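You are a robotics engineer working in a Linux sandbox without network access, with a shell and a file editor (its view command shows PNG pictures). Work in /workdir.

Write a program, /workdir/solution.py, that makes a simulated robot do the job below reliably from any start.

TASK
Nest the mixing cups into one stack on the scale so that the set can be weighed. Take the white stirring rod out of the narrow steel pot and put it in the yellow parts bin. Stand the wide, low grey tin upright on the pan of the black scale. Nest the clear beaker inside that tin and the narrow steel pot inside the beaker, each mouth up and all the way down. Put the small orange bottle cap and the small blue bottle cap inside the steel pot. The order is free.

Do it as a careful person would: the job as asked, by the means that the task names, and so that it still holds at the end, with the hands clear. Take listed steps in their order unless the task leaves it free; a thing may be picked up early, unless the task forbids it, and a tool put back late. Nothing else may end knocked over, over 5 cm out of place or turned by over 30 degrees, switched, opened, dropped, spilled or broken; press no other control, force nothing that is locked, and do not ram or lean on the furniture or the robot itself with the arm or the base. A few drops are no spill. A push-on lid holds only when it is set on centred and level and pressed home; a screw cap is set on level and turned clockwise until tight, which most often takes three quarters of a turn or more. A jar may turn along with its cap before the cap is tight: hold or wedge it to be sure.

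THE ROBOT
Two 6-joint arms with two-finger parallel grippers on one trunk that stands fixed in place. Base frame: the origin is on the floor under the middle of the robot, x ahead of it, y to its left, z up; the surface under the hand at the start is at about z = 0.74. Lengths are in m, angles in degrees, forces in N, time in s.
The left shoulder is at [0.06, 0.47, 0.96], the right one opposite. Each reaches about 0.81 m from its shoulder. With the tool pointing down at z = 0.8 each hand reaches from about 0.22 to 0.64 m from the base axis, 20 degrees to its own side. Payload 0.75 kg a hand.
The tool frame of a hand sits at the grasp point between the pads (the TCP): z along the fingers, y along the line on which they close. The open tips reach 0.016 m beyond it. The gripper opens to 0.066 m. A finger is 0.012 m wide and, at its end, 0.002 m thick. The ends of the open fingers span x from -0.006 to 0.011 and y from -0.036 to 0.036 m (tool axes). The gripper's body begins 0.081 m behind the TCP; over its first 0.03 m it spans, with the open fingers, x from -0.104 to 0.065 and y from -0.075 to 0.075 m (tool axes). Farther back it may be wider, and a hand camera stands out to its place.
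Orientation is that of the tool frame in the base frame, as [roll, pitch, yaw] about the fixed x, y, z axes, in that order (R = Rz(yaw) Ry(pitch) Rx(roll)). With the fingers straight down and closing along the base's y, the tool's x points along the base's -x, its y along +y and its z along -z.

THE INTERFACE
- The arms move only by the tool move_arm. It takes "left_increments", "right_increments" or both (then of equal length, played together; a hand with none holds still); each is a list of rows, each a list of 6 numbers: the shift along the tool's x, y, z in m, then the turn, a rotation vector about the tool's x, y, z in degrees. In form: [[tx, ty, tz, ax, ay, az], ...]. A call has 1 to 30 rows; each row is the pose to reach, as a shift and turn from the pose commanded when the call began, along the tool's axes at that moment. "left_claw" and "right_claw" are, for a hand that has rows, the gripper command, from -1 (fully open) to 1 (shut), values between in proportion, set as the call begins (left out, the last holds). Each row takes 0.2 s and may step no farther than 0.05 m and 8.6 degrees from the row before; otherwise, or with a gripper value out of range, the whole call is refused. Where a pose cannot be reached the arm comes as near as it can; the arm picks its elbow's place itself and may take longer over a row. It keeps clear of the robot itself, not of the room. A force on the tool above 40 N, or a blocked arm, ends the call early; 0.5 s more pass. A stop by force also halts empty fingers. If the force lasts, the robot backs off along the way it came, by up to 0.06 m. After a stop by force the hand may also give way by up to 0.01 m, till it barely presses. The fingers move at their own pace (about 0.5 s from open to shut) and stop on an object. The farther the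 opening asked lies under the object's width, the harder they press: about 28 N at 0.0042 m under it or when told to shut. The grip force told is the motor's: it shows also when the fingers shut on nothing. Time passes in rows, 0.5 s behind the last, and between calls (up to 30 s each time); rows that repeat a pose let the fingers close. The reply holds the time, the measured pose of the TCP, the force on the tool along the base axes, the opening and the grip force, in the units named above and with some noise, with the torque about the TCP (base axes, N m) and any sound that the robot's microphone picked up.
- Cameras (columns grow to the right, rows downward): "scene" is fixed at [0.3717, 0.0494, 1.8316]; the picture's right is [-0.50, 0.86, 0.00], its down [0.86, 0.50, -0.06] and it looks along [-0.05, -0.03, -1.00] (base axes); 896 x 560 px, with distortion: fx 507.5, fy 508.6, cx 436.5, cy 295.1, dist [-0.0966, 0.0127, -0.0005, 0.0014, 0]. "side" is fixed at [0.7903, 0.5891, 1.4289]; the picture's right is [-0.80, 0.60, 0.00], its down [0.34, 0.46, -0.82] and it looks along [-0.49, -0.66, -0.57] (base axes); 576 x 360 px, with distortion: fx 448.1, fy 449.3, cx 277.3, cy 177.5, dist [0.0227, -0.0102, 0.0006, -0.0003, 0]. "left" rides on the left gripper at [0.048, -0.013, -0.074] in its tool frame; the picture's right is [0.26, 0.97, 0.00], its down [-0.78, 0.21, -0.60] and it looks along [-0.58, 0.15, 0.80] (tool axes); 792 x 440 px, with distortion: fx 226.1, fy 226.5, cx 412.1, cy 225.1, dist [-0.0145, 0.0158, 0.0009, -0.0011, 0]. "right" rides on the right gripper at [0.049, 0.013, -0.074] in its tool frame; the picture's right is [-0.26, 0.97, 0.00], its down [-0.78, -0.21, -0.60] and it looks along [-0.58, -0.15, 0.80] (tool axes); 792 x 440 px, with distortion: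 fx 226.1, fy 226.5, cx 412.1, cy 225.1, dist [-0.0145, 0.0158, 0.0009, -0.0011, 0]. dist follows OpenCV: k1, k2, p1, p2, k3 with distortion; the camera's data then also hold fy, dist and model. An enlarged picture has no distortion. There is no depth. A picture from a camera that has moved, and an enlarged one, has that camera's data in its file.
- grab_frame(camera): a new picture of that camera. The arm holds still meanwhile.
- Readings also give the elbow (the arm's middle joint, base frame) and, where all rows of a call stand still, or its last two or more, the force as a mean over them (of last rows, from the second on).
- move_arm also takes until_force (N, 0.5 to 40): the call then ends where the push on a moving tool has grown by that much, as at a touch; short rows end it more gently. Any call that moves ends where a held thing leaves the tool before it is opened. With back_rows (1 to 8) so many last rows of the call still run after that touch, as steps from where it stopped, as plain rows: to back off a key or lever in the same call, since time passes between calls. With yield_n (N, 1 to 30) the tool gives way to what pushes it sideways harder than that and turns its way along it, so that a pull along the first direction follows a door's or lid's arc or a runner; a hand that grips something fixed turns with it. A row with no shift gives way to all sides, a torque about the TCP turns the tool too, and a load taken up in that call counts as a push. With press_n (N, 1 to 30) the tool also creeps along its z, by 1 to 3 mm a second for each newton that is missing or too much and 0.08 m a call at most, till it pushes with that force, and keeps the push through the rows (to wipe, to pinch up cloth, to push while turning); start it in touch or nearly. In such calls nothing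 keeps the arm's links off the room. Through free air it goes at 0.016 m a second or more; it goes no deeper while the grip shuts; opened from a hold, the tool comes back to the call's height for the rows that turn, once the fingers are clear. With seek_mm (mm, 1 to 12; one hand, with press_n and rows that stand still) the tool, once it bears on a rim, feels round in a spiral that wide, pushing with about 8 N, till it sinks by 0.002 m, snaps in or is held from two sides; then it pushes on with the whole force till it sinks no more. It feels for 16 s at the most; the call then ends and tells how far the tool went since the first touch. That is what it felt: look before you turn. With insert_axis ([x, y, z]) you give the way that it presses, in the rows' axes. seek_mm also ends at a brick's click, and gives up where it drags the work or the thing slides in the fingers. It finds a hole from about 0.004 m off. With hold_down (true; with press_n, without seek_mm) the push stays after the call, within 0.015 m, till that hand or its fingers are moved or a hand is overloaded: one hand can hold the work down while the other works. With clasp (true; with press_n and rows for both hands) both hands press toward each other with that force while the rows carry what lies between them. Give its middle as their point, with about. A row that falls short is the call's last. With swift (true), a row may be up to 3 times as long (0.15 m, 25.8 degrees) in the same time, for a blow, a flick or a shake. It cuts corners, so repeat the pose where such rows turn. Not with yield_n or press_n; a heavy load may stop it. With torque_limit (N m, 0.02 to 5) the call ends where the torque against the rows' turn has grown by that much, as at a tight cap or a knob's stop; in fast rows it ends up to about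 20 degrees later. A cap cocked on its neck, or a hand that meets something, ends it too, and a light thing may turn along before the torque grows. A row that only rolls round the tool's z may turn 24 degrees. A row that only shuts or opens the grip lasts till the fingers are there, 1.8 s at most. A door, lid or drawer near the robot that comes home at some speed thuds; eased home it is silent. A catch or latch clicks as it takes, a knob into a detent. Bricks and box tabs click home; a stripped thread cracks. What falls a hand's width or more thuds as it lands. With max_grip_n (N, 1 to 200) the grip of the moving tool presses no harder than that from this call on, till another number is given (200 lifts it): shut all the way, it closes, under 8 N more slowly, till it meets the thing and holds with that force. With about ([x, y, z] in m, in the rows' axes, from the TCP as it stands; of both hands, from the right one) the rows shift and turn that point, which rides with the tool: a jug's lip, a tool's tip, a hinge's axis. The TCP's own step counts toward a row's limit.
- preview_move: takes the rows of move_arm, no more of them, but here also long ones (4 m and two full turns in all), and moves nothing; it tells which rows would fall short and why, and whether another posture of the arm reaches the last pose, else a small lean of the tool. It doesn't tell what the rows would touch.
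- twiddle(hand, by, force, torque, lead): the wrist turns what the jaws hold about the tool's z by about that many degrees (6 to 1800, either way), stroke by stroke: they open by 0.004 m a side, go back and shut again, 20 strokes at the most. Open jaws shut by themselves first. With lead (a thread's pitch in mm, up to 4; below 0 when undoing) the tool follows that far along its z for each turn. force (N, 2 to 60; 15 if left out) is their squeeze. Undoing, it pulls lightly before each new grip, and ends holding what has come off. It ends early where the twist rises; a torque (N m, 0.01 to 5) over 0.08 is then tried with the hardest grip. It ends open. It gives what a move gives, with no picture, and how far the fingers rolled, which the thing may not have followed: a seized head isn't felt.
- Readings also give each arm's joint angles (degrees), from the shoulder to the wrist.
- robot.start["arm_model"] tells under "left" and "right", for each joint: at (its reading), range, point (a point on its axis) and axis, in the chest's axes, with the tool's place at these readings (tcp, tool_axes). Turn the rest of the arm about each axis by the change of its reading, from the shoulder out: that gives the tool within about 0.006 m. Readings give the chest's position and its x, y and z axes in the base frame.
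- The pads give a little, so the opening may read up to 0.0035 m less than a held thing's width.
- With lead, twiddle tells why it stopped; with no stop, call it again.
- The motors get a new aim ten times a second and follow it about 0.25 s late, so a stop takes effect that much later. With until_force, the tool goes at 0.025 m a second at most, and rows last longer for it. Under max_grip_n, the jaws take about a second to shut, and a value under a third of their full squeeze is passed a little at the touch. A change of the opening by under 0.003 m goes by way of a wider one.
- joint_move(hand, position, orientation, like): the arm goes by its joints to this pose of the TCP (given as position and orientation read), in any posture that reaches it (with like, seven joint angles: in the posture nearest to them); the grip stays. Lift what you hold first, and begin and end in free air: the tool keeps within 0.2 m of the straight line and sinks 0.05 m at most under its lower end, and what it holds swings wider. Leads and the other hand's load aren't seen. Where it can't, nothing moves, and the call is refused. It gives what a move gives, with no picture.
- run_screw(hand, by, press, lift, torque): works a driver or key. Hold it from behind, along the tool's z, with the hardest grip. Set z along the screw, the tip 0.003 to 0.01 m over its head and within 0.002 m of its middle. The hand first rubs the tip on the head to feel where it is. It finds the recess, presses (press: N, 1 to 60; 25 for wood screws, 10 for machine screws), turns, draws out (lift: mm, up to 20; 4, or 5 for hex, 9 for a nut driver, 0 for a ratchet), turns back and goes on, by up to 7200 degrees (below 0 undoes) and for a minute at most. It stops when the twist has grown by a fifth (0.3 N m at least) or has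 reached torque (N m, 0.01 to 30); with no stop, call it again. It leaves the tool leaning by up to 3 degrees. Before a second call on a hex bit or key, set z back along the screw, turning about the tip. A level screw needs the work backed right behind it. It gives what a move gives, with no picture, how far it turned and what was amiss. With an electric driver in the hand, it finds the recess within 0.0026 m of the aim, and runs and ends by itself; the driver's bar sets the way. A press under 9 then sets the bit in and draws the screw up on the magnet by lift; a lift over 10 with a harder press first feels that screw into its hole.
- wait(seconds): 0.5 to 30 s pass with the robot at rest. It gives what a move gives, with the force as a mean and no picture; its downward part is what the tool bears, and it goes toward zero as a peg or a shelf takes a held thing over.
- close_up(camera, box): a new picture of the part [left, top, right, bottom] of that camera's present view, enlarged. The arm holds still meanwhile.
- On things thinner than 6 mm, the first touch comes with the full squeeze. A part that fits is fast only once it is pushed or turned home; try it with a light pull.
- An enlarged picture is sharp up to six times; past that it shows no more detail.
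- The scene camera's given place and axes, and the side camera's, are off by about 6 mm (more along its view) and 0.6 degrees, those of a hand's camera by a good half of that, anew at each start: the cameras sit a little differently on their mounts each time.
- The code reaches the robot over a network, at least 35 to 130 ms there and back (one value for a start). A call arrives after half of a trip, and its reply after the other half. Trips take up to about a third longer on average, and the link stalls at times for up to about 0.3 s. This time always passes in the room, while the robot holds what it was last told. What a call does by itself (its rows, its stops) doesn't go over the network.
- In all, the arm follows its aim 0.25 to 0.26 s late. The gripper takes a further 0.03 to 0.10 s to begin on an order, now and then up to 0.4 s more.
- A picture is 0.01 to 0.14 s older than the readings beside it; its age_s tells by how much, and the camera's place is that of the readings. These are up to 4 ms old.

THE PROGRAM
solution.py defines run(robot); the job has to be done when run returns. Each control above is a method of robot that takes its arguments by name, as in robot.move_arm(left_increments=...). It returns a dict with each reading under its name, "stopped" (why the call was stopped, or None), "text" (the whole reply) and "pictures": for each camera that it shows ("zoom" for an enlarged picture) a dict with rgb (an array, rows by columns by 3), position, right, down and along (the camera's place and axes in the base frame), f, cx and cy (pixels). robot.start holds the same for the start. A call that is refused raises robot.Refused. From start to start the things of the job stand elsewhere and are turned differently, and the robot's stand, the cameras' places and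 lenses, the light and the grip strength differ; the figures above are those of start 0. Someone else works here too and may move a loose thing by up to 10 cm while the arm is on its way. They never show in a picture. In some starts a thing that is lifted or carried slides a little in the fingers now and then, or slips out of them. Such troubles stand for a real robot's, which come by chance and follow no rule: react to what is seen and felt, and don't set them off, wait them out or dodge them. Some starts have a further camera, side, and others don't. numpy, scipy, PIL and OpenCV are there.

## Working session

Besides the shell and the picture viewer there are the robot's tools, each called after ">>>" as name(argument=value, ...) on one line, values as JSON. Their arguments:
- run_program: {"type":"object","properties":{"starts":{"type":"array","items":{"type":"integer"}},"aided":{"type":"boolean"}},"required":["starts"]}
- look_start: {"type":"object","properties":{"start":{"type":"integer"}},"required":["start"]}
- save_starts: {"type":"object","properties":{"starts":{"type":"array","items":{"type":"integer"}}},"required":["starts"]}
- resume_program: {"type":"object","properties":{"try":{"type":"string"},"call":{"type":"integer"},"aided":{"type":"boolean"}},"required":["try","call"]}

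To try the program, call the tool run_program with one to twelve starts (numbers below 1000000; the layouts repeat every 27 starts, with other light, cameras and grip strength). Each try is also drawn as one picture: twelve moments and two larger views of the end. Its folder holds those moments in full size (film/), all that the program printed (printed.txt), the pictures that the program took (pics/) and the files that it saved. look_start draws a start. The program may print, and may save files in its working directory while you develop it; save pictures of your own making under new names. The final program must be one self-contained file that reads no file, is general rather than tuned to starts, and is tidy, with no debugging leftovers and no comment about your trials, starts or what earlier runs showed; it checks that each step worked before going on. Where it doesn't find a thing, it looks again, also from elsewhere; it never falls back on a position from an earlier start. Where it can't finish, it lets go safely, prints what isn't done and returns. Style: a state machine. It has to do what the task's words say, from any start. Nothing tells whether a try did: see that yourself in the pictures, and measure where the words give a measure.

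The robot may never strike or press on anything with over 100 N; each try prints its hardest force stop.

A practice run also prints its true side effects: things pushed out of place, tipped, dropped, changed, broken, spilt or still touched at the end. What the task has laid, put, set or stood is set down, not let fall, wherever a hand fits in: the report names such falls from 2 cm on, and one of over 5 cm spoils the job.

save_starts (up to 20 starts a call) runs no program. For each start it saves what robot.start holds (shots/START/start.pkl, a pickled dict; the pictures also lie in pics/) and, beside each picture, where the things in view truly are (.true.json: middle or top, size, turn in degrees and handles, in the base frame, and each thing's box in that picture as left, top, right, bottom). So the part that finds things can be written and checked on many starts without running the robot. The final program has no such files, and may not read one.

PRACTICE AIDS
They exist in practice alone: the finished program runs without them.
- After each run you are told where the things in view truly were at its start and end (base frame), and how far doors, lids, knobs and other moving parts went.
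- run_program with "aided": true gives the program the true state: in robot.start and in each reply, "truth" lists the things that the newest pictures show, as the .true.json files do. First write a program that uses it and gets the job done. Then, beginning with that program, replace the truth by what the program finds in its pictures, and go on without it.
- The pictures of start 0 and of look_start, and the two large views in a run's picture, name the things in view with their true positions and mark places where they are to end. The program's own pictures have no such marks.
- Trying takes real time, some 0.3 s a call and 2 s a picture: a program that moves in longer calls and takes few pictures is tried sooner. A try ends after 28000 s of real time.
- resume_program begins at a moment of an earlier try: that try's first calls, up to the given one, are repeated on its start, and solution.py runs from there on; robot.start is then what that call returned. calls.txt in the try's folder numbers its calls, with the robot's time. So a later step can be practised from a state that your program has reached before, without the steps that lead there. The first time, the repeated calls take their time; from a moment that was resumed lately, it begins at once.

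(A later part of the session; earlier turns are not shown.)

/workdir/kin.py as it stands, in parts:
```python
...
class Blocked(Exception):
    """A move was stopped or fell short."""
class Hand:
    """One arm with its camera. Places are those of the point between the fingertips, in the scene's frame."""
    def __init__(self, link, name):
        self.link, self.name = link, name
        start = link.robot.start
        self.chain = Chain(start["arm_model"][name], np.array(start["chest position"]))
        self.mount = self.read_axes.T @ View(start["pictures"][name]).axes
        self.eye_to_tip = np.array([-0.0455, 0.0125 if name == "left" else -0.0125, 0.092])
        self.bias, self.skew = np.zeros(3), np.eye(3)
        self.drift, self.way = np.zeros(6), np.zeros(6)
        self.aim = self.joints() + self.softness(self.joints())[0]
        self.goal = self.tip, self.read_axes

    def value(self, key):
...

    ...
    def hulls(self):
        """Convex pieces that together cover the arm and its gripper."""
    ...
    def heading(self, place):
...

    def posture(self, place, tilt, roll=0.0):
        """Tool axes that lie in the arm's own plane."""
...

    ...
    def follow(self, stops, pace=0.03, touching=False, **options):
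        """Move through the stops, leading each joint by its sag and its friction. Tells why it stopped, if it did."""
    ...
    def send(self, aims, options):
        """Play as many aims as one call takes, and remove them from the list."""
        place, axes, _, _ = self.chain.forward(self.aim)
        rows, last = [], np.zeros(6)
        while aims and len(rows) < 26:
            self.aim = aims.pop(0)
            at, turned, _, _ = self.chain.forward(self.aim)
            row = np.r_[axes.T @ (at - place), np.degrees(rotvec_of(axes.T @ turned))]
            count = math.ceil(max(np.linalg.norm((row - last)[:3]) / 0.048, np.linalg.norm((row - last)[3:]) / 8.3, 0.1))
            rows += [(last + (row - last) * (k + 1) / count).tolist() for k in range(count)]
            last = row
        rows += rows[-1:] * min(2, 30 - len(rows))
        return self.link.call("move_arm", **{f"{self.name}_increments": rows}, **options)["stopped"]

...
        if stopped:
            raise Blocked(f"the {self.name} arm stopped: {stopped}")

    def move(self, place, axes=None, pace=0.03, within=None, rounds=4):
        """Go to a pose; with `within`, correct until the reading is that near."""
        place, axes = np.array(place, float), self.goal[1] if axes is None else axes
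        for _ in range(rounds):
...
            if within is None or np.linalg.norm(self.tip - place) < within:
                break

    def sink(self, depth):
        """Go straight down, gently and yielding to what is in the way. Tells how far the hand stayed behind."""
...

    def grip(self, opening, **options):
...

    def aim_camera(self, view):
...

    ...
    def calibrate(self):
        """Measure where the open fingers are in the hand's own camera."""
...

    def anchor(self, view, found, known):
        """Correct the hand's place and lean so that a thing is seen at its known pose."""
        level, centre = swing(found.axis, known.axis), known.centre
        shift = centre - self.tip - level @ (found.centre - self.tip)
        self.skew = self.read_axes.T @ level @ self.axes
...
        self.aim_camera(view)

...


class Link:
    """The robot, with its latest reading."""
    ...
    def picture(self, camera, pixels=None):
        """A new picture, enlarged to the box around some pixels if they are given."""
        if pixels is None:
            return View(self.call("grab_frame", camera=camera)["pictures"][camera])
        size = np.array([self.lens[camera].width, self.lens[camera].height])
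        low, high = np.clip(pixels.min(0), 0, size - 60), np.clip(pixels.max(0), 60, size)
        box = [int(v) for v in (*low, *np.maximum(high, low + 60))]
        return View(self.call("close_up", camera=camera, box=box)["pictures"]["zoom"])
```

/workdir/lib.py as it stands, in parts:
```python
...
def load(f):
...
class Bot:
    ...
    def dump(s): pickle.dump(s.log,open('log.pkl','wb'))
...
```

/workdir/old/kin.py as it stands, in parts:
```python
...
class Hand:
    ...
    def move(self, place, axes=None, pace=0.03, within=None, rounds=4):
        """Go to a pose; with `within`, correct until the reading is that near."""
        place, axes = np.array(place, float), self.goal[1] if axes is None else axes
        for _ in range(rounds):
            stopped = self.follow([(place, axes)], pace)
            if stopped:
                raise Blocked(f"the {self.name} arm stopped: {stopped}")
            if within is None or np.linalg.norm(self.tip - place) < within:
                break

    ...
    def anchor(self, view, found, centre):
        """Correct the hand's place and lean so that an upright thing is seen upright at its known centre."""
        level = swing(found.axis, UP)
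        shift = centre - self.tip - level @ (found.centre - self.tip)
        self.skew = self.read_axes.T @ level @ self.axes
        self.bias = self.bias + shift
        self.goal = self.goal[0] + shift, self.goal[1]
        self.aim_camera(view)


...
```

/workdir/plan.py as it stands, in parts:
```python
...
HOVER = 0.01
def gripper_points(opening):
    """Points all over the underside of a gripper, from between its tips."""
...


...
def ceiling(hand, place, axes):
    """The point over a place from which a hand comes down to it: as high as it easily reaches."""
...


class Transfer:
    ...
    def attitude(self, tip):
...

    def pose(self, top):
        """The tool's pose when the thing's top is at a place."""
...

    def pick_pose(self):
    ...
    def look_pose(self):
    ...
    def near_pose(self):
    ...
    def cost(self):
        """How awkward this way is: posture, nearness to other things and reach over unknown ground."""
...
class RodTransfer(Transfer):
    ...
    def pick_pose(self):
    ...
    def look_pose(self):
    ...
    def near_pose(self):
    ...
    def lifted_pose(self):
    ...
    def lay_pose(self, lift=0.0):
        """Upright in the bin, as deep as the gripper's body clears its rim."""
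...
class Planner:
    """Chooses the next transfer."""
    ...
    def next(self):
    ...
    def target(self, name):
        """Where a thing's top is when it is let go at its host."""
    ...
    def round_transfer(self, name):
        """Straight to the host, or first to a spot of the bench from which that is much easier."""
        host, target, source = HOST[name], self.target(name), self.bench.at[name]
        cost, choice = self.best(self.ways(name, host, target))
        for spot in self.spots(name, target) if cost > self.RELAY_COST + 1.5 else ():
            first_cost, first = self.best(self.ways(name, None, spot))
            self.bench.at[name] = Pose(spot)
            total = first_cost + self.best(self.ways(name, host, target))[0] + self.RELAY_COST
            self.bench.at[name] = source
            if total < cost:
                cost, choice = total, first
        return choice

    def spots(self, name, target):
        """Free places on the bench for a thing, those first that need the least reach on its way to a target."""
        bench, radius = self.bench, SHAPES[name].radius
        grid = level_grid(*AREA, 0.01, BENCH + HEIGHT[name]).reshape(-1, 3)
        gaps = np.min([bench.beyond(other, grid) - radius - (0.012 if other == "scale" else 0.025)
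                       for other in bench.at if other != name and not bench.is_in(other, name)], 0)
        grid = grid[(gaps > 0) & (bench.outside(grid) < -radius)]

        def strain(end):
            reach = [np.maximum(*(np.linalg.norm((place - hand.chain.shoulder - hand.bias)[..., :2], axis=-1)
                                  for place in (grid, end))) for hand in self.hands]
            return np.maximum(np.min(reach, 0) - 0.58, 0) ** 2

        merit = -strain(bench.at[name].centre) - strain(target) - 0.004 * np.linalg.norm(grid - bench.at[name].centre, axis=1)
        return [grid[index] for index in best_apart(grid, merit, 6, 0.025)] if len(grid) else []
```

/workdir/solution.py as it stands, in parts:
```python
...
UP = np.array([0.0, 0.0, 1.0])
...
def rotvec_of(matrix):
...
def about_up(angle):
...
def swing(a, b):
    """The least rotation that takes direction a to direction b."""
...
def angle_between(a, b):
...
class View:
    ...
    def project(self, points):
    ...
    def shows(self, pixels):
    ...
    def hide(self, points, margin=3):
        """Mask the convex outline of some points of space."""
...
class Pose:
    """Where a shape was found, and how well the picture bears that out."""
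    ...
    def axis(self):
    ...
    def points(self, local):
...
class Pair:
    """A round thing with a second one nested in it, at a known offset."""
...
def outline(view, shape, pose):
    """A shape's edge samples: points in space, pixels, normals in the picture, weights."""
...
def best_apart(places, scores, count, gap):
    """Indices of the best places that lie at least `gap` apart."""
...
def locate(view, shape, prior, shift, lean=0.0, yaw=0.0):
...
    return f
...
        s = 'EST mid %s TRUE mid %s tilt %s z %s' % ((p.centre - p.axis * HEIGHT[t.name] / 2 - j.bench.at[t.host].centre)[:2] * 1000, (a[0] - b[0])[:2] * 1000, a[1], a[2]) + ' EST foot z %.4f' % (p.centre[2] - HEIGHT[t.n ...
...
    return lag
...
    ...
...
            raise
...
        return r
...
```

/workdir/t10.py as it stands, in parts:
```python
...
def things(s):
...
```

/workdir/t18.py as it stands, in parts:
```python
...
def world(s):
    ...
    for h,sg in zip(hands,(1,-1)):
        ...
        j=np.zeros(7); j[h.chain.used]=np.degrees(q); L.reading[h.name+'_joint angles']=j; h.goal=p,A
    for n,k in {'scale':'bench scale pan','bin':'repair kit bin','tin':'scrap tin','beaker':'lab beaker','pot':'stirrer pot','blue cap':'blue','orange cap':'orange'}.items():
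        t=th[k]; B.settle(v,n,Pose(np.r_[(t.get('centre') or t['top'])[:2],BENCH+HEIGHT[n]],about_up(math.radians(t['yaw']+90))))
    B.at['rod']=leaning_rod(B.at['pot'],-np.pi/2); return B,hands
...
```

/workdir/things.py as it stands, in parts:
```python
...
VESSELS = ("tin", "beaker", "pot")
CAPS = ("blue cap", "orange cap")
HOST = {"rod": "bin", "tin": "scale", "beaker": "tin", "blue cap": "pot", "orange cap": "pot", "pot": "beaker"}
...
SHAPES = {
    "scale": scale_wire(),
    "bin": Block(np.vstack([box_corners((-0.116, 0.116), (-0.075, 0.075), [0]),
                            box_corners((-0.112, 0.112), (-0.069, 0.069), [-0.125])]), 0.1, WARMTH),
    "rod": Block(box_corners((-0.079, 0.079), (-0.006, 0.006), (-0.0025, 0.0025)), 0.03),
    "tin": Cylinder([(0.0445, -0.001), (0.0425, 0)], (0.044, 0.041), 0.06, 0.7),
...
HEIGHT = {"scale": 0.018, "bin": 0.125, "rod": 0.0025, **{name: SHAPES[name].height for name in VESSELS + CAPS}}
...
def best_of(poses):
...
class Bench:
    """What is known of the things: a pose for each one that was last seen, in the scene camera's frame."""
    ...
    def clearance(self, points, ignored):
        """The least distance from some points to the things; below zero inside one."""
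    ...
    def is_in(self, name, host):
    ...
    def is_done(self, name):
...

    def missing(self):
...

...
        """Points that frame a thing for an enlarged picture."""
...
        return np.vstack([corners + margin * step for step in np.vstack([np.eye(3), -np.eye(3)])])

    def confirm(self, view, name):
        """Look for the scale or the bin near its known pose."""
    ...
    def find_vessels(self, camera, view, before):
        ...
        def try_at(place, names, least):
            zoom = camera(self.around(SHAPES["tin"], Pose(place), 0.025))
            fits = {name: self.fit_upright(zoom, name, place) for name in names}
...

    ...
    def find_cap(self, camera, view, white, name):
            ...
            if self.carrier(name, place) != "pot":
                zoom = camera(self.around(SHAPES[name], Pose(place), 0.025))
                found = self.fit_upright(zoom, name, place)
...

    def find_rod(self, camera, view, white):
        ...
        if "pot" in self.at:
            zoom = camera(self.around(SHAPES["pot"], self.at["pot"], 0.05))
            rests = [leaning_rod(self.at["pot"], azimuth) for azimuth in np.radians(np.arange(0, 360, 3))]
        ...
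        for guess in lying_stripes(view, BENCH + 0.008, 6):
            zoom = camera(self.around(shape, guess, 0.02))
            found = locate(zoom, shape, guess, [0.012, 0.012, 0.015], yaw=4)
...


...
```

```bash
cd /workdir; python - <<'E'
s=open('plan.py').read()
s=s.replace('(0.02 if other == "scale" else 0.04)','(0.012 if other == "scale" else 0.025)')
s=s.replace("self.spots(name, target)[:4]","self.spots(name, target)").replace("best_apart(grid, merit, 8, 0.03)","best_apart(grid, merit, 6, 0.025)")
open('plan.py','w').write(s)
E
cat > job.py <<'E'
from plan import *
from enum import Enum, auto

State = Enum("State", "SURVEY PLAN APPROACH GRASP CARRY ALIGN LOWER RELEASE RECOVER FINISH")
PARKS = ((0.27, 0.39, 1.08), (0.2, 0.6, 1.12))
LOOKOUT = (0.3, 0.2, 1.06)


class Setback(Exception):
    """A step did not work."""


class Job:
    """The state machine. Each state does its step, checks it and names the next state."""

    def __init__(self, robot):
        self.link = Link(robot)
        self.hands = [Hand(self.link, "left"), Hand(self.link, "right")]
        self.bench = Bench()
        self.planner = Planner(self.bench, self.hands)
        self.biases = {hand: [] for hand in self.hands}
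        self.transfer = self.hand = self.load = None
        self.trail, self.setbacks = [], 0

    def run(self):
        for hand in self.hands:
            self.park(hand)
            hand.calibrate()
        state = State.SURVEY
        while state is not State.FINISH:
            try:
                state = getattr(self, state.name.lower())()
            except (Setback, Blocked, self.link.robot.Refused) as trouble:
                print(f"{state.name.lower()}: {trouble}")
                self.setbacks += 1
                state = State.RECOVER if self.setbacks < 25 else State.FINISH
        self.finish()

    # Looking

    def fixed_camera(self, name):
        def look(points=None):
            view = self.link.picture(name, None if points is None else self.link.lens[name].project(points))
            for hand in self.hands:
                for hull in hand.hulls():
                    view.hide(hull)
            return view
        return look

    def other_cameras(self):
        """Further views of the bench: with the arms elsewhere, from the side, and from each hand."""
        for hand in self.hands:
            self.park(hand, PARKS[1])
        yield self.fixed_camera("scene")
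        if "side" in self.link.lens:
            yield self.fixed_camera("side")
        for hand in self.hands:
            self.park(hand)
            self.park(hand, LOOKOUT)
            yield hand.look
            self.park(hand)

    def held_pose(self):
        return Pose(self.hand.tip + self.hand.axes @ self.load.centre, self.hand.axes @ self.load.axes)

    def hold(self, pose):
        self.load = Pose(self.hand.axes.T @ (pose.centre - self.hand.tip), self.hand.axes.T @ pose.axes)

    def sight(self, name, shift, lean=0.0, shape=None):
        """Find a standing thing with the working hand's camera and set the hand right by it."""
        known, shape = self.bench.at[name], shape or SHAPES[name]
        view = self.hand.look(self.bench.around(shape, known, min(shift, 0.02) + 0.004))
        if self.load:
            view.hide(self.held_pose().points(SHAPES[self.transfer.name].corners), 8)
        found = locate(view, shape, known, [shift, shift, 0.7 * shift], lean)
        if found.support < 0.5 or found.seen < 0.15:
            raise Setback(f"the {name} is not where it was seen")
        self.hand.anchor(view, found, known)
        return view

    def check_grip(self):
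        low, high = self.transfer.grip.widths
        if not low < self.hand.opening < high:
            raise Setback(f"the {self.transfer.name} is not held as it should be")

    def measure_load(self):
        """See how the vessel hangs in the fingers now."""
        self.check_grip()
        name, guess = self.transfer.name, self.held_pose()
        if name in VESSELS:
            view = self.hand.look(self.bench.around(SHAPES[name], guess, 0.015))
            found = locate(view, SHAPES[name], guess, [0.005] * 3, 7)
            if found.support < 0.7:
                found = best_of([found, locate(view, SHAPES[name], guess, [0.012] * 3, 18)])
            if found.support < 0.45:
                raise Setback(f"the {name} is not to be made out in the fingers")
            self.hold(found)

    # Moving

    def park(self, hand, place=PARKS[0]):
        """Rise clear of the things and go where the cameras see the bench."""
        place = np.array(place) * [1, 1 if hand.name == "left" else -1, 1] + hand.bias
        hand.travel([(ceiling(hand, *hand.goal), hand.goal[1]), (place, hand.posture(place, 0))], 0.04)

    def upright_at(self, top):
        """The tool's pose that holds the load upright with its top at a place."""
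        tip = top
        for _ in range(3):
            axes = self.transfer.attitude(tip)
            axes = swing(axes @ self.hand.skew @ self.load.axis, UP) @ axes
            tip = top - axes @ self.hand.skew @ self.load.centre
        return tip, axes

    def route(self, goal):
        """Stops that carry the load to a pose as low as it clears the other things."""
        hand, name = self.hand, self.transfer.name
        corners = SHAPES[name].corners
        hull = np.vstack([corners, corners + 0.5 * (corners.mean(0) - corners) * UP])
        rigid = np.vstack([gripper_points(hand.opening), self.load.points(hull)])
        ignored = [name] + [other for other in self.bench.at if self.bench.is_in(other, name)]
        start, parts = hand.goal, np.linspace(0, 1, 24)
        for level in start[0][2] + np.arange(0, 0.16, 0.005):
            ends = [np.r_[tip[:2], level] for tip, _ in (start, goal)]
            way = [ends[0] + part * (ends[1] - ends[0]) for part in parts]
            if all(self.bench.clearance(tip + rigid @ self.transfer.attitude(tip).T, ignored) > 0.013 for tip in way):
                break
        return [(ends[0], start[1]), (ends[1], goal[1]), goal]

    def carry_through(self, stops):
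        self.trail += [(tip - self.hand.bias, axes) for tip, axes in stops]
        self.hand.travel(stops, 0.025)
        self.check_grip()

    def touch_down(self, gap):
        """Sink until the load bears on what lies about `gap` under it."""
        for depth in (gap + 0.005, 0.005, 0.005, 0.005):
            if self.hand.sink(depth) > 0.003:
                return
        raise Setback(f"nothing bears the {self.transfer.name}")

    def let_go(self):
        self.hand.grip(self.transfer.grip.release)
        self.load = None
        self.hand.move(self.hand.tip + 0.04 * UP, pace=0.012)

    # States

    def survey(self):
        self.bench.survey(self.fixed_camera("scene"), afresh=True)
        if self.bench.missing():
            for camera in self.other_cameras():
                self.bench.survey(camera, afresh=False)
                if not self.bench.missing():
                    break
            for hand in self.hands:
                self.park(hand)
        return State.PLAN

    def plan(self):
        for hand in self.hands:
            seen = self.biases[hand] or sum(self.biases.values(), [])
            hand.rebase(np.median(seen, 0) if seen else np.zeros(3))
        self.transfer = self.planner.next()
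        if not self.transfer:
            return State.FINISH
        self.hand = self.transfer.hand
        return State.APPROACH

    def approach(self):
        hand, transfer = self.hand, self.transfer
        hand.grip(transfer.grip.opening)
        tip, axes = transfer.look_pose()
        hand.travel([(ceiling(hand, tip, axes), axes), (tip, axes)], 0.04)
        mark = "pot" if transfer.name == "rod" and transfer.leans else transfer.name
        self.sight(mark, 0.025 if self.biases[hand] else 0.035, 7 if mark in VESSELS else 0)
        self.biases[hand].append(hand.bias)
        hand.move(*transfer.near_pose(), within=0.002)
        if mark == transfer.name:
            self.sight(mark, 0.008, 3 if mark in VESSELS else 0)
        return State.GRASP

    def grasp(self):
        hand, transfer = self.hand, self.transfer
        hand.move(*transfer.pick_pose(), pace=0.01, within=0.0015)
        self.hold(transfer.source)
        self.trail = [(hand.goal[0] - hand.bias, hand.goal[1])]
        hand.grip(0)
        self.check_grip()
        if transfer.name == "rod":
            self.carry_through([transfer.lifted_pose()])
        else:
            self.carry_through([(hand.goal[0] + 0.016 * UP, hand.goal[1])])
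            self.measure_load()
            if angle_between(self.held_pose().axis, UP) > 12:
                raise Setback(f"the {transfer.name} hangs askew")
        return State.CARRY

    def carry(self):
        hand, transfer = self.hand, self.transfer
        if transfer.name == "rod":
            over = transfer.lay_pose(0.155)
            self.carry_through([(np.r_[hand.goal[0][:2], max(hand.goal[0][2], over[0][2] + 0.04)], hand.goal[1]),
                                (over[0] + 0.04 * UP, over[1]), over])
        else:
            self.carry_through(self.route(transfer.pose(transfer.beside())))
        return State.ALIGN

    def align(self):
        bench, hand, transfer = self.bench, self.hand, self.transfer
        if transfer.host in ("scale", "bin"):
            before = bench.at[transfer.host].centre
            if not bench.confirm(self.fixed_camera("scene")(), transfer.host) or np.linalg.norm(bench.at[transfer.host].centre - before) > 0.008:
                raise Setback(f"the {transfer.host} is not where it was seen")
        self.measure_load()
        if transfer.host in VESSELS:
            self.sight_host()
        return State.LOWER

    def sight_host(self):
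        """Measure the host from beside it, then follow it while the load moves over its mouth."""
        bench, hand, transfer = self.bench, self.hand, self.transfer
        mark, shape = transfer.host, None
        if bench.is_in(transfer.host, "tin"):
            view = self.sight("tin", 0.018, 6)
            inner = locate(view, SHAPES[mark], bench.at[mark], [0.008, 0.008, 0.003])
            if inner.support < 0.5:
                raise Setback(f"the {mark} is not in the tin")
            transfer.target = transfer.target + inner.centre - bench.at[mark].centre
            bench.at[mark] = Pose(inner.centre)
            mark, shape = "tin", Pair(SHAPES["tin"], SHAPES[mark], inner.centre - bench.at["tin"].centre)
        else:
            self.sight(mark, 0.018, 6)
        beside, hover = transfer.beside(), transfer.hover()
        for part in (0.5, 1.0):
            self.carry_through([self.upright_at(beside + part * (hover - beside))])
            self.measure_load()
            self.sight(mark, 0.005, 0, shape)

    def lower(self):
        hand, transfer = self.hand, self.transfer
        if transfer.name == "rod":
            hand.move(*transfer.lay_pose(0.008), pace=0.02)
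            hand.sink(0.008)
        elif transfer.host in VESSELS:
            self.enter_mouth()
            depth = self.held_pose().centre[2] - transfer.target[2]
            if transfer.name == "pot":
                depth = min(depth, hand.tip[2] - self.bench.at["beaker"].centre[2])
            if transfer.name in CAPS:
                hand.sink(depth)
            elif hand.sink(depth - 0.008) > 0.006:
                raise Setback(f"the {transfer.name} sticks in the {transfer.host}")
            else:
                self.touch_down(0.008)
        else:
            hand.move(*self.upright_at(transfer.hover()), pace=0.015, within=0.003)
            self.touch_down(HOVER)
        self.check_grip()
        return State.RELEASE

    def enter_mouth(self):
        """Bring the load's foot into the host's mouth; where it meets the rim, lift it and try a little aside."""
        hand, transfer = self.hand, self.transfer
        out, across = about_up(hand.heading(transfer.target)).T[:2] * 0.003
        for aside in (0 * out, out, -out, across, -across, 2 * out, -2 * out, out + across, out - across, across - out, -out - across):
            tip, axes = self.upright_at(transfer.hover() + aside)
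            hand.move(tip, axes, pace=0.01, within=0.001)
            if hand.sink(HOVER + 0.01) < 0.005:
                return
            hand.move(tip + 0.004 * UP, axes, pace=0.01)
            self.measure_load()
        raise Setback(f"the {transfer.name} does not go into the {transfer.host}")

    def release(self):
        bench, hand, transfer = self.bench, self.hand, self.transfer
        self.let_go()
        if transfer.name != "rod":
            bench.at[transfer.name] = Pose(transfer.target)
        if transfer.name in CAPS and transfer.host:
            self.hand.look(bench.around(SHAPES["pot"], bench.at["pot"], 0.01))
            bench.potted.add(transfer.name)
        elif transfer.name in VESSELS:
            self.sight(transfer.name, 0.008, 3)
        self.park(hand)
        self.transfer = None
        return State.SURVEY

    def recover(self):
        """Put back what is still held, the way it came, and get out of the way."""
        hand, transfer = self.hand, self.transfer
        if transfer:
            self.planner.failures[transfer.key] += 1
            if self.load and hand.opening > transfer.grip.widths[0]:
                stops = [(tip + hand.bias, axes) for tip, axes in reversed(self.trail)]
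                self.trail = self.trail[:1]
                hand.travel([(np.r_[hand.tip[:2], max(hand.tip[2], stops[0][0][2])], hand.goal[1])] + stops[:-1]
                            + [(stops[-1][0] + 0.01 * UP, stops[-1][1])], 0.02)
                hand.sink(0.01)
            if self.load:
                self.let_go()
        self.transfer = None
        for hand in self.hands:
            self.park(hand)
        return State.SURVEY

    def finish(self):
        undone = [f"the {name} is not in or on the {host}" for name, host in HOST.items() if not self.bench.is_done(name)]
        print("Not done: " + "; ".join(undone) + "." if undone else "Done: the cups are nested on the scale.")


def run(robot):
    Job(robot).run()
E
python - <<'E'
s=open('kin.py').read()
s=s.replace('''    def move(self, place, axes=None''','''    def travel(self, stops, pace):
        stopped = self.follow(stops, pace)
        if stopped:
            raise Blocked(f"the {self.name} arm stopped: {stopped}")

    def move(self, place, axes=None''')
s=s.replace('''            stopped = self.follow([(place, axes)], pace)
            if stopped:
                raise Blocked(f"the {self.name} arm stopped: {stopped}")
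''','''            self.travel([(place, axes)], pace)
''')
s=s.replace('''        self.bias = self.bias + shift
        self.goal = self.goal[0] + shift, self.goal[1]
        self.aim_camera(view)
''','''        self.rebase(self.bias + shift)
        self.aim_camera(view)

    def rebase(self, bias):
        self.goal, self.bias = (self.goal[0] + bias - self.bias, self.goal[1]), bias
''')
open('kin.py','w').write(s)
s=open('things.py').read()
s=s.replace('''    def around(self, name, pose, margin):
        """Points that frame a thing for an enlarged picture."""
        corners = pose.points(SHAPES[name].corners)''','''    @staticmethod
    def around(shape, pose, margin):
        """Points that frame a thing for an enlarged picture."""
        corners = pose.points(shape.corners)''')
s=s.replace('self.around("tin",','self.around(SHAPES["tin"],').replace('self.around(name,','self.around(SHAPES[name],').replace('self.around("pot",','self.around(SHAPES["pot"],').replace('self.around("rod",','self.around(shape,')
open('things.py','w').write(s)
E
cat > dev.py <<'E'
# ---- development hooks (not part of the final program)
import pickle, time, traceback, sys as _sys
np.set_printoptions(suppress=True, precision=1, linewidth=220)
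_log = open('log.txt', 'w'); _D = dict(n=0, job=None, truth={}, pic=0, calls=0)
def note(*a): print(*a, file=_log, flush=True)
_names = {id(v): k for k, v in SHAPES.items()}
_call0 = Link.call
def _call(self, name, **a):
    r = _call0(self, name, **a); _D['calls'] += 1
    if r.get('pictures'): _D['pic'] = _D['calls']
    for t in r.get('truth') or []:
        _D['truth'][t['name'] + ('' if t['name'] != 'lid' else str([x for x in r['truth'] if x['name'] == 'lid'].index(t)))] = dict(t, call=_D['calls'])
    if name == 'move_arm':
        t = r['text']
        if r['stopped'] or 'short' in t or 'sound' in t or 'heard' in t:
            note('  !! #%d' % _D['calls'], r['stopped'], '|', ' '.join(x for x in t.split('\n') if not x.startswith(('left_', 'right_', 'chest', 't:')))[:300])
    return r
Link.call = _call
_locate0 = locate
def locate(view, shape, prior, shift, lean=0.0, yaw=0.0):
    f = _locate0(view, shape, prior, shift, lean, yaw); _D['n'] += 1
    who = _sys._getframe(1).f_code.co_name; nm = _names.get(id(shape), type(shape).__name__)
    note('   L%03d #%d %s %s off %s lean %s sup %.2f seen %.2f' % (_D['n'], _D['pic'], who, nm, (f.centre - prior.centre) * 1000, np.degrees((f.axis - prior.axis)[:2]), f.support, f.seen))
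    im = (255 * (view.rgb / 255.) ** .75).astype(np.uint8)
    cv2.drawContours(im, cv2.findContours(view.hidden, cv2.RETR_LIST, cv2.CHAIN_APPROX_NONE)[0], -1, (0, 120, 255), 1)
    u = outline(view, shape, f)[1]
    for q in u[view.shows(u)]: cv2.circle(im, tuple((q * 16).round().astype(int)), 20, (255, 0, 0), -1, cv2.LINE_AA, 4)
    cv2.imwrite('L%03d.jpg' % _D['n'], im[..., ::-1])
    d = {k: x for k, x in view.__dict__.items() if k not in ('_cache', 'rgb', 'hidden')}
    pickle.dump(dict(view=d, rgb=cv2.imencode('.png', view.rgb)[1], hidden=cv2.imencode('.png', view.hidden)[1], name=nm, who=who, offset=getattr(shape, 'offset', None),
                     prior=(prior.centre, prior.axes), found=(f.centre, f.axes), args=(shift, lean, yaw)), open('L%03d.pkl' % _D['n'], 'wb'))
    return f
_TR = {'tin': 'scrap tin', 'beaker': 'lab beaker', 'pot': 'stirrer pot', 'rod': 'stirring rod', 'scale': 'bench scale pan', 'bin': 'repair kit bin'}
def _true(n):
    t = _D['truth'].get(_TR.get(n))
    if not t: return None
    c = np.array(t.get('centre') or t['top'], float)
    if n == 'beaker': a = math.radians(t['yaw']); c[:2] += .002 * np.array([math.cos(a), math.sin(a)])
    return c, t.get('tilt'), t.get('foot_top_z')
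_sink0 = Hand.sink
def _sink(self, depth):
    j = _D['job']; t = j.transfer; s = ''
    if t and j.load and t.host and _true(t.name) and _true(t.host):
        _call(j.link, 'grab_frame', camera=self.name)
        p = j.held_pose(); a, b = _true(t.name), _true(t.host)
        s = 'EST mid %s TRUE mid %s tilt %s z %s' % ((p.centre - p.axis * HEIGHT[t.name] / 2 - j.bench.at[t.host].centre)[:2] * 1000, (a[0] - b[0])[:2] * 1000, a[1], a[2]) + ' EST foot z %.4f' % (p.centre[2] - HEIGHT[t.name])
    before = self.tip; lag = _sink0(self, depth)
    note('   sink #%d %.1f lag %.1f side %s F %s w %.4f' % (_D['calls'], depth * 1000, lag * 1000, (self.tip - before)[:2] * 1000, self.value('ft_force'), self.opening), s)
    return lag
Hand.sink = _sink
def _wrap(name):
    f = getattr(Job, name)
    def g(self):
        _D['job'] = self; h = self.hand
        note('%s #%d t=%.0f' % (name.upper(), _D['calls'], self.link.reading['t']), *(('w %.4f' % h.opening, 'tip', h.tip * 1000, 'bias', h.bias * 1000, 'skew', np.degrees(rotvec_of(h.skew))) if self.transfer else ()))
        try: r = f(self)
        except Exception as e:
            note('  XX', type(e).__name__, e)
            if not isinstance(e, (Setback, Blocked)): note(traceback.format_exc())
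            raise
        if name == 'survey': note('  AT', ' '.join('%s %s' % (k, np.round(p.centre * 1000)) for k, p in self.bench.at.items()), 'missing', self.bench.missing())
        if name == 'plan' and self.transfer:
            t = self.transfer; note('  ==>', t.key, 'host', t.host, 'tilt %.0f cost %.1f' % (t.tilt, t.cost()), getattr(t, 'target', 0) * 1000)
        if name in ('grasp', 'align'): note('  load', self.load.centre * 1000, 'lean', np.degrees(self.held_pose().axis[:2]), 'w', h.opening)
        return r
    setattr(Job, name, g)
for _s in State:
    if _s is not State.FINISH: _wrap(_s.name.lower())
E
cat > build.py <<'E'
import re,sys
head=open('head.py').read(); body=[]
for f in ('vis','kin','things','plan','job'):
    t=open(f+'.py').read()
    body.append(re.sub(r'^(from \S+ import .*|import .*)\n','',t,flags=re.M).strip('\n'))
s=head+'\n'+'\n\n\n'.join(body)+'\n'
if 'final' not in sys.argv:
    s+='\n\n'+open('dev.py').read()
    for extra in sys.argv[1:]: s+='\n'+open(extra).read()
open('solution.py','w').write(s); compile(s,'solution.py','exec'); print(len(s.split('\n')),'lines')
E
cat > head.py <<'E'
"""Nest the tin, the beaker and the pot on the scale, with the caps in the pot and the rod in the bin."""
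import math
from collections import Counter, namedtuple
from enum import Enum

import cv2
import numpy as np
from scipy.spatial.transform import Rotation
E
python build.py; python -m pyflakes solution.py 2>&1 | head; (python t18.py 24 27; python t18.py 9 10; python t18.py 3 5) 2>&1
```

```text
1578 lines
python3.13: No module named pyflakes
24 rod l h-125 c1.1 | tin r t22+ c1.4 | bea r t30+ c3.6 | blu l t24 c1.8 | ora l t12 c0.9 | pot>0.40,0.08 l t12- c0.6 | pot r t28 y15+ c4.8 6s 
25 rod l h270 c0.3 | tin r t12+ c0.2 | bea r t12+ c0.1 | blu l t20 c1.2 | ora l t10 y15 c1.7 | pot r t20+ c1.7 1s 
26 rod l h91 c2.0 | tin r t24+ c1.8 | bea r t30+ c3.2 | blu l t20 c1.2 | ora l t10 c0.5 | pot>0.40,0.12 l t12- c0.7 | pot r t32+ c5.3 5s 
 9 rod l h266 c0.5 | tin r t16+ c0.4 | bea r t24+ c1.4 | blu l t12 c0.5 | ora l t10 c0.6 | pot>0.35,0.09 l t14- c0.8 | pot r t26+ c3.1 4s 
 3 rod l h95 c1.7 | tin r t26+ c2.4 | bea r t34+ c5.1 | blu l t18 c0.8 | ora l t10 c0.5 | pot>0.43,0.11 l t14- c0.4 | pot r t34+ c6.0 8s 
 4 rod l h-85 c0.4 | tin r t22+ c1.4 | bea r t28+ c3.1 | blu l t12 c0.3 | ora l t10 c0.6 | pot l t30- c4.7 4s 
```

>>> run_program(starts=[5], aided=true)

```text
start 5: the program ran to its end; ended at 525 s after 402 calls; force stops 0; side effects: none; picture: runs/014_start5/film.png
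truly, at the start (base frame, m): stirring rod middle [0.3, 0.209, 0.816], turned -90.0 degrees; repair kit bin middle [0.456, 0.291, 0.802], turned -21.0 degrees; scrap tin middle [0.263, -0.154, 0.77], turned 149.0 degrees; bench scale pan top [0.468, 0.038, 0.758], turned -90.0 degrees; lab beaker middle [0.399, -0.269, 0.787], turned 118.0 degrees; stirrer pot middle [0.3, 0.228, 0.78], turned -90.0 degrees; lid middle [0.28, 0.108, 0.748], turned -90.0 degrees; lid middle [0.28, -0.022, 0.748], turned -90.0 degrees; bench scale tare button middle [0.364, -0.017, 0.759], slid to -0.0 (shut 0.0, open 0.002); bench scale middle [0.45, 0.038, 0.749], turned -90.0 degrees; barcode scanner middle [0.64, 0.328, 0.836], turned 90.0 degrees; bore gauge middle [0.63, -0.142, 0.91], turned -90.0 degrees
truly, at the end (base frame, m): stirring rod middle [0.441, 0.297, 0.75], turned -101.0 degrees; repair kit bin middle [0.456, 0.291, 0.802], turned -21.0 degrees; scrap tin middle [0.463, 0.021, 0.788], turned 148.0 degrees; bench scale pan top [0.468, 0.038, 0.758], turned -90.0 degrees; lab beaker middle [0.465, 0.017, 0.809], turned 142.0 degrees; stirrer pot middle [0.464, 0.018, 0.835], turned -44.0 degrees; lid middle [0.46, 0.007, 0.818], turned -39.0 degrees; lid middle [0.467, 0.027, 0.807], turned -62.0 degrees; stator middle [0.45, -0.5, 0.907], turned 95.0 degrees; pad of route cards middle [0.32, 0.55, 0.745], turned -90.0 degrees; earthing finger middle [0.571, -0.5, 0.809], slid to 0.006 (shut 0.0, open 0.012); index button middle [0.545, 0.615, 0.818], slid to -0.0 (shut 0.0, open 0.004)
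truly, parts that move: bench scale tare button slides from 0 (shut) to 2 (open) mm: -0 at the start, -0 to -0 on the way, -0 at the end; earthing finger slides from 0 (shut) to 12 (open) mm: 6 at the start, 6 to 6 on the way, 6 at the end; air valve turns from 0 (shut) to 90 (open) degrees: 90 at the start, 90 to 90 on the way, 90 at the end; index button slides from 0 (shut) to 4 (open) mm: -0 at the start, -0 to -0 on the way, -0 at the end
align: the bin is not where it was seen
align: the bin is not where it was seen
align: the bin is not where it was seen
align: the tin is not where it was seen
align: the tin is not where it was seen
align: the tin is not where it was seen
release: the pot is not where it was seen
Not done: the rod is not in or on the bin.
```

```bash
cd /workdir; grep -v "fit_upright\|find_" runs/014_start5/log.txt | cut -c1-210 | awk 'NR<=45'; echo ...; wc -l runs/014_start5/log.txt
```

```text
   L001 #2 calibrate Wire off [-1.9  1.1  2.9] lean [-0.  0.] sup 0.93 seen 0.92
   L002 #4 calibrate Wire off [1.6 0.1 1.3] lean [-0.  0.] sup 0.83 seen 0.94
SURVEY #4 t=9
   L003 #5 <genexpr> scale off [ -1.6  -3.8 -12.8] lean [ 0. -0.] sup 0.95 seen 1.00
   L004 #5 <genexpr> scale off [ 7.8 -4.9  2.6] lean [0. 0.] sup 0.35 seen 1.00
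   L005 #5 <genexpr> scale off [ 14.9 -10.3  -4.4] lean [-0. -0.] sup 0.59 seen 1.00
   L006 #5 <genexpr> bin off [-1.7  1.  -3.5] lean [ 0. -0.] sup 0.67 seen 1.00
   L007 #5 <genexpr> bin off [-4.1  2.3 -0. ] lean [ 0. -0.] sup 0.47 seen 1.00
  AT scale [459.  35. 758.] bin [448. 288. 865.] tin [ 254. -156.  800.] beaker [ 387. -269.  835.] pot [292. 225. 820.] blue cap [270. -24. 756.] orange cap [271. 105. 756.] rod [292. 206. 816.] missing []
PLAN #11 t=9
  ==> ('rod', 'left', 1, 0) host bin tilt 45 cost 0.6 0
APPROACH #11 t=9 w 0.0660 tip [ 268.   388.7 1078.6] bias [0. 0. 0.] skew [0. 0. 0.]
   L016 #14 sight pot off [10.9  3.4  0.9] lean [-2.3  0.5] sup 0.89 seen 0.94
GRASP #15 t=24 w 0.0400 tip [293.6 192.6 886.1] bias [-7.5 -4.  -0.6] skew [ 2.1  0.5 -0.9]
  load [58.9  1.8 10.1] lean [-57.1  -3.8] w 0.004
CARRY #19 t=30 w 0.0040 tip [291.8 152.9 957.6] bias [-7.5 -4.  -0.6] skew [ 2.1  0.5 -0.9]
ALIGN #20 t=34 w 0.0040 tip [426.  231.4 933.3] bias [-7.5 -4.  -0.6] skew [ 2.1  0.5 -0.9]
   L017 #21 confirm bin off [-1.2  4.5  0. ] lean [ 0. -0.] sup 0.66 seen 0.18
  XX Setback the bin is not where it was seen
RECOVER #21 t=34 w 0.0040 tip [426.  231.4 933.3] bias [-7.5 -4.  -0.6] skew [ 2.1  0.5 -0.9]
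   sink #24 10.0 lag -0.3 side [-2.9  0.4] F [2.6, 0.3, 11.2] w 0.0040 EST mid [-151.9  -81.6] TRUE mid [-155.  -82.] tilt 31 z [0.754, 0.898] EST foot z 0.8232
SURVEY #28 t=52
   L018 #29 confirm scale off [ 2.3 -0.4 -8.8] lean [ 0. -0.] sup 0.91 seen 1.00
   L019 #29 confirm bin off [ 1.2  1.  -4.5] lean [ 0. -0.] sup 0.67 seen 1.00
  AT scale [459.  35. 758.] bin [448. 288. 865.] tin [ 253. -156.  800.] beaker [ 387. -269.  835.] pot [289. 227. 820.] blue cap [270. -24. 756.] orange cap [271. 105. 756.] rod [290. 208. 816.] missing []
PLAN #35 t=52
  ==> ('rod', 'left', 1, 0) host bin tilt 45 cost 0.6 0
APPROACH #35 t=52 w 0.0200 tip [ 260.   385.2 1077.8] bias [-7.5 -4.  -0.6] skew [ 2.1  0.5 -0.9]
   L025 #38 sight pot off [-0.2  0.2  0.2] lean [-0.   0.2] sup 0.91 seen 0.95
GRASP #40 t=64 w 0.0400 tip [291.1 195.4 885.2] bias [-7.3 -4.6 -0.8] skew [ 2.1  0.7 -0.9]
  load [58.3  2.2 10.9] lean [-56.9  -6.8] w 0.004
CARRY #43 t=69 w 0.0040 tip [294.5 154.7 954.8] bias [-7.3 -4.6 -0.8] skew [ 2.1  0.7 -0.9]
ALIGN #44 t=74 w 0.0040 tip [428.9 234.7 932.5] bias [-7.3 -4.6 -0.8] skew [ 2.1  0.7 -0.9]
   L026 #45 confirm bin off [-1.2  4.6  0. ] lean [0. 0.] sup 0.67 seen 0.18
  XX Setback the bin is not where it was seen
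RECOVER #45 t=74 w 0.0040 tip [428.9 234.7 932.5] bias [-7.3 -4.6 -0.8] skew [ 2.1  0.7 -0.9]
   sink #48 10.0 lag 1.2 side [ 0.5 -1.4] F [-0.1, 0.2, 7.8] w 0.0040 EST mid [-155.2  -78.6] TRUE mid [-159.  -79.] tilt 30 z [0.752, 0.897] EST foot z 0.8222
SURVEY #52 t=91
   L027 #53 confirm scale off [ 2.1 -0.3 -8.8] lean [ 0. -0.] sup 0.91 seen 1.00
   L028 #53 confirm bin off [ 1.3  1.1 -4.9] lean [ 0. -0.] sup 0.67 seen 1.00
  AT scale [459.  35. 758.] bin [448. 288. 865.] tin [ 253. -156.  800.] beaker [ 387. -269.  835.] pot [285. 229. 820.] blue cap [270. -24. 756.] orange cap [271. 105. 756.] rod [289. 210. 816.] missing []
PLAN #59 t=91
  ==> ('rod', 'left', 1, 0) host bin tilt 45 cost 0.5 0
APPROACH #59 t=91 w 0.0200 tip [ 261.4  385.  1078.6] bias [-7.4 -4.3 -0.7] skew [ 2.1  0.7 -0.9]
   L034 #62 sight pot off [-0.4 -0.4  0.7] lean [-0.2  0.2] sup 0.89 seen 0.99
...
345 runs/014_start5/log.txt
```

View /workdir/runs/014_start5/film.png

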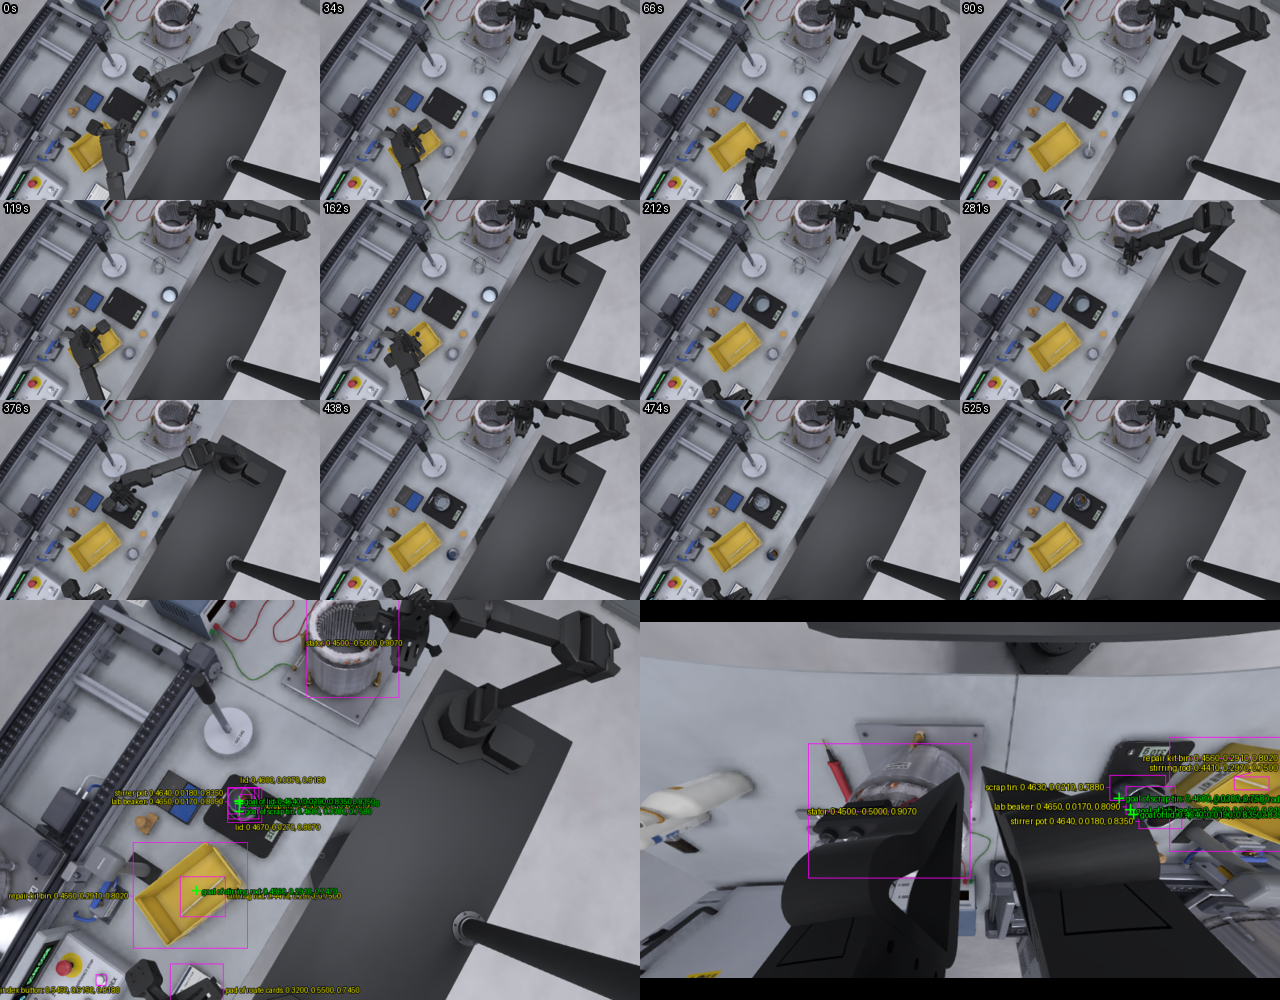

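```bash
cd /workdir; L=runs/014_start5/log.txt; n=$(grep -n "==> ('pot'" $L | head -1 | cut -d: -f1); tail -n +$n $L | grep -v "fit_upright\|confirm" | cut -c1-200 | head -50; echo; grep -n "find_rod" $L | head -8;  n=$(grep -n "==> ('beaker'" $L | head -1 | cut -d: -f1); tail -n +$n $L | grep -v "fit_upright\|confirm" | cut -c1-200 | head -16
```

```text
  ==> ('pot', 'left', 0, -1) host beaker tilt 18 cost 1.6 [453.2  16.2 845. ]
APPROACH #361 t=474 w 0.0398 tip [ 263.2  383.4 1077.3] bias [-7.4 -4.1 -0.3] skew [-0.2 -0.1 -4.8]
   L159 #364 sight pot off [ 1.1 -3.2  2. ] lean [-2.   0.7] sup 0.83 seen 0.95
   L160 #366 sight pot off [-0.4 -0.9 -0.4] lean [ 0.1 -0.1] sup 0.86 seen 0.84
GRASP #366 t=486 w 0.0297 tip [238.6 208.2 834.8] bias [-6.1 -0.8 -0.9] skew [ 0.8  1.5 -5.1]
   L161 #371 measure_load pot off [-2.3  1.1 -1. ] lean [1. 1.] sup 0.81 seen 0.52
  load [ -1.5  29.4 -11.6] lean [1.3 0.7] w 0.0035
CARRY #371 t=492 w 0.0035 tip [236.5 206.5 822.6] bias [-6.1 -0.8 -0.9] skew [ 0.8  1.5 -5.1]
ALIGN #372 t=497 w 0.0035 tip [361.3 -60.1 956.7] bias [-6.1 -0.8 -0.9] skew [ 0.8  1.5 -5.1]
   L162 #373 measure_load pot off [-0.1  0.1 -0.3] lean [0.4 0.2] sup 0.92 seen 0.52
   L163 #374 sight tin off [-0.8  6.4 -4.3] lean [-0.4 -0.2] sup 0.85 seen 0.79
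   L164 #374 sight_host beaker off [-0.  -3.2  1.9] lean [-0. -0.] sup 0.89 seen 0.82
   L165 #376 measure_load pot off [ 0.1 -0.  -0. ] lean [0.1 0. ] sup 0.91 seen 0.52
   L166 #377 sight Pair off [ 2.  -2.1  0.3] lean [-0.  0.] sup 0.87 seen 0.49
   L167 #379 measure_load pot off [-0.2 -0.   0.2] lean [-0.1  0. ] sup 0.92 seen 0.52
   L168 #380 sight Pair off [ 0.8 -1.3  0.3] lean [0. 0.] sup 0.84 seen 0.51
  load [ -1.2  29.3 -11.6] lean [-0.   0.1] w 0.0035
LOWER #380 t=501 w 0.0035 tip [433.   -5.8 937.1] bias [-7.2 -3.3  3.6] skew [ 1.2  1.6 -5.3]
   sink #384 20.0 lag -4.8 side [-0.7  0. ] F [4.4, -4.8, 4.3] w 0.0035 EST mid [0.4 0.8] TRUE mid [-0.4 -0.2] tilt 0 z [0.865, 0.945] EST foot z 0.8687
   sink #386 46.0 lag 1.2 side [ 0.7 -0.7] F [2.1, -3.9, 5.6] w 0.0035 EST mid [-0.4  0.7] TRUE mid [-0.4 -0.2] tilt 0 z [0.84, 0.921] EST foot z 0.8441
   sink #388 13.0 lag 7.9 side [ 1.1 -1. ] F [5.1, -7.0, 9.2] w 0.0035 EST mid [ 0.4 -0.2] TRUE mid [-0.4 -1.2] tilt 0 z [0.8, 0.881] EST foot z 0.8040
RELEASE #388 t=512 w 0.0035 tip [434.8  -9.7 866.5] bias [-7.2 -3.3  3.6] skew [ 1.2  1.6 -5.3]
   L169 #391 sight pot off [ 9.8 -4.1  7.2] lean [ 3.2 -2.6] sup 0.46 seen 0.87
  XX Setback the pot is not where it was seen
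RECOVER #391 t=514 w 0.0088 tip [433.5 -10.1 903.5] bias [-7.2 -3.3  3.6] skew [ 1.2  1.6 -5.3]
SURVEY #393 t=520
   L177 #401 find_rod rod off [-3.3  5.7 -3.6] lean [-0.  0.] sup 0.51 seen 1.00
   L178 #402 find_rod rod off [-10.2   6.2  -3.3] lean [0. 0.] sup 0.65 seen 1.00
  AT scale [459.  35. 758.] bin [448. 288. 865.] tin [455.  17. 818.] beaker [455.  15. 857.] pot [462.  13. 845.] blue cap [462.  13. 784.] orange cap [462.  13. 784.] rod [ 382. -363.  742.] missing
PLAN #402 t=520

102:   L052 #113 find_rod rod off [-4.1  8.5 -5.7] lean [0. 0.] sup 0.51 seen 1.00
103:   L053 #114 find_rod rod off [-10.1   6.7  -2.1] lean [ 0. -0.] sup 0.65 seen 1.00
134:   L067 #145 find_rod rod off [-5.   6.5 -4.6] lean [-0.  0.] sup 0.51 seen 1.00
135:   L068 #146 find_rod rod off [-6.1  7.1 -0.7] lean [ 0. -0.] sup 0.65 seen 1.00
160:   L081 #175 find_rod rod off [ 0.9  4.8 -5.1] lean [0. 0.] sup 0.51 seen 1.00
161:   L082 #176 find_rod rod off [-1.1  4.9 -6.9] lean [ 0. -0.] sup 0.66 seen 1.00
186:   L095 #205 find_rod rod off [-4.9  6.5 -5. ] lean [-0.  0.] sup 0.51 seen 1.00
187:   L096 #206 find_rod rod off [-6.3  7.5  0.3] lean [ 0. -0.] sup 0.66 seen 1.00
  ==> ('beaker', 'right', 0, 1) host tin tilt 30 cost 3.2 [452.2  24.4 857. ]
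APPROACH #146 t=212 w 0.0125 tip [ 248.5 -404.2 1065.6] bias [-15.4 -14.8   3.8] skew [-2.  -0.6  0.6]
   L069 #149 sight beaker off [ 0.8 -6.4  6.9] lean [-1.8 -0.5] sup 0.73 seen 1.00
   L070 #152 sight beaker off [-0.7 -2.1  0.3] lean [-1.4 -0.1] sup 0.90 seen 0.84
GRASP #152 t=226 w 0.0345 tip [ 371.5 -236.   849.1] bias [-13.2  -5.7  -2.1] skew [-3.3  2.3  1.5]
   L071 #157 measure_load beaker off [ 0.3  3.9 -1.9] lean [ 1.  -1.7] sup 0.75 seen 0.42
  load [ -4.7 -31.9 -14.8] lean [ 1.8 -1.1] w 0.0045
CARRY #157 t=232 w 0.0045 tip [ 371.5 -238.7  832.2] bias [-13.2  -5.7  -2.1] skew [-3.3  2.3  1.5]
ALIGN #158 t=236 w 0.0045 tip [510.2   0.2 903.2] bias [-13.2  -5.7  -2.1] skew [-3.3  2.3  1.5]
   L072 #159 measure_load beaker off [ 1.  -0.4 -0.8] lean [ 1. -1.] sup 0.79 seen 0.42
   L073 #160 sight tin off [13.9  7.8 -2.9] lean [-4.4  4.1] sup 0.41 seen 0.54
  XX Setback the tin is not where it was seen
RECOVER #160 t=236 w 0.0045 tip [510.2   0.2 903.2] bias [-13.2  -5.7  -2.1] skew [-3.3  2.3  1.5]
   sink #163 10.0 lag 0.3 side [12.6  8.9] F [-9.3, -5.0, 7.7] w 0.0045 EST mid [ -81.4 -298.4] TRUE mid [ -80.  -300.3] tilt 2 z [0.749, 0.847] EST foot z 0.7494
SURVEY #167 t=252
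   L081 #175 find_rod rod off [ 0.9  4.8 -5.1] lean [0. 0.] sup 0.51 seen 1.00
```

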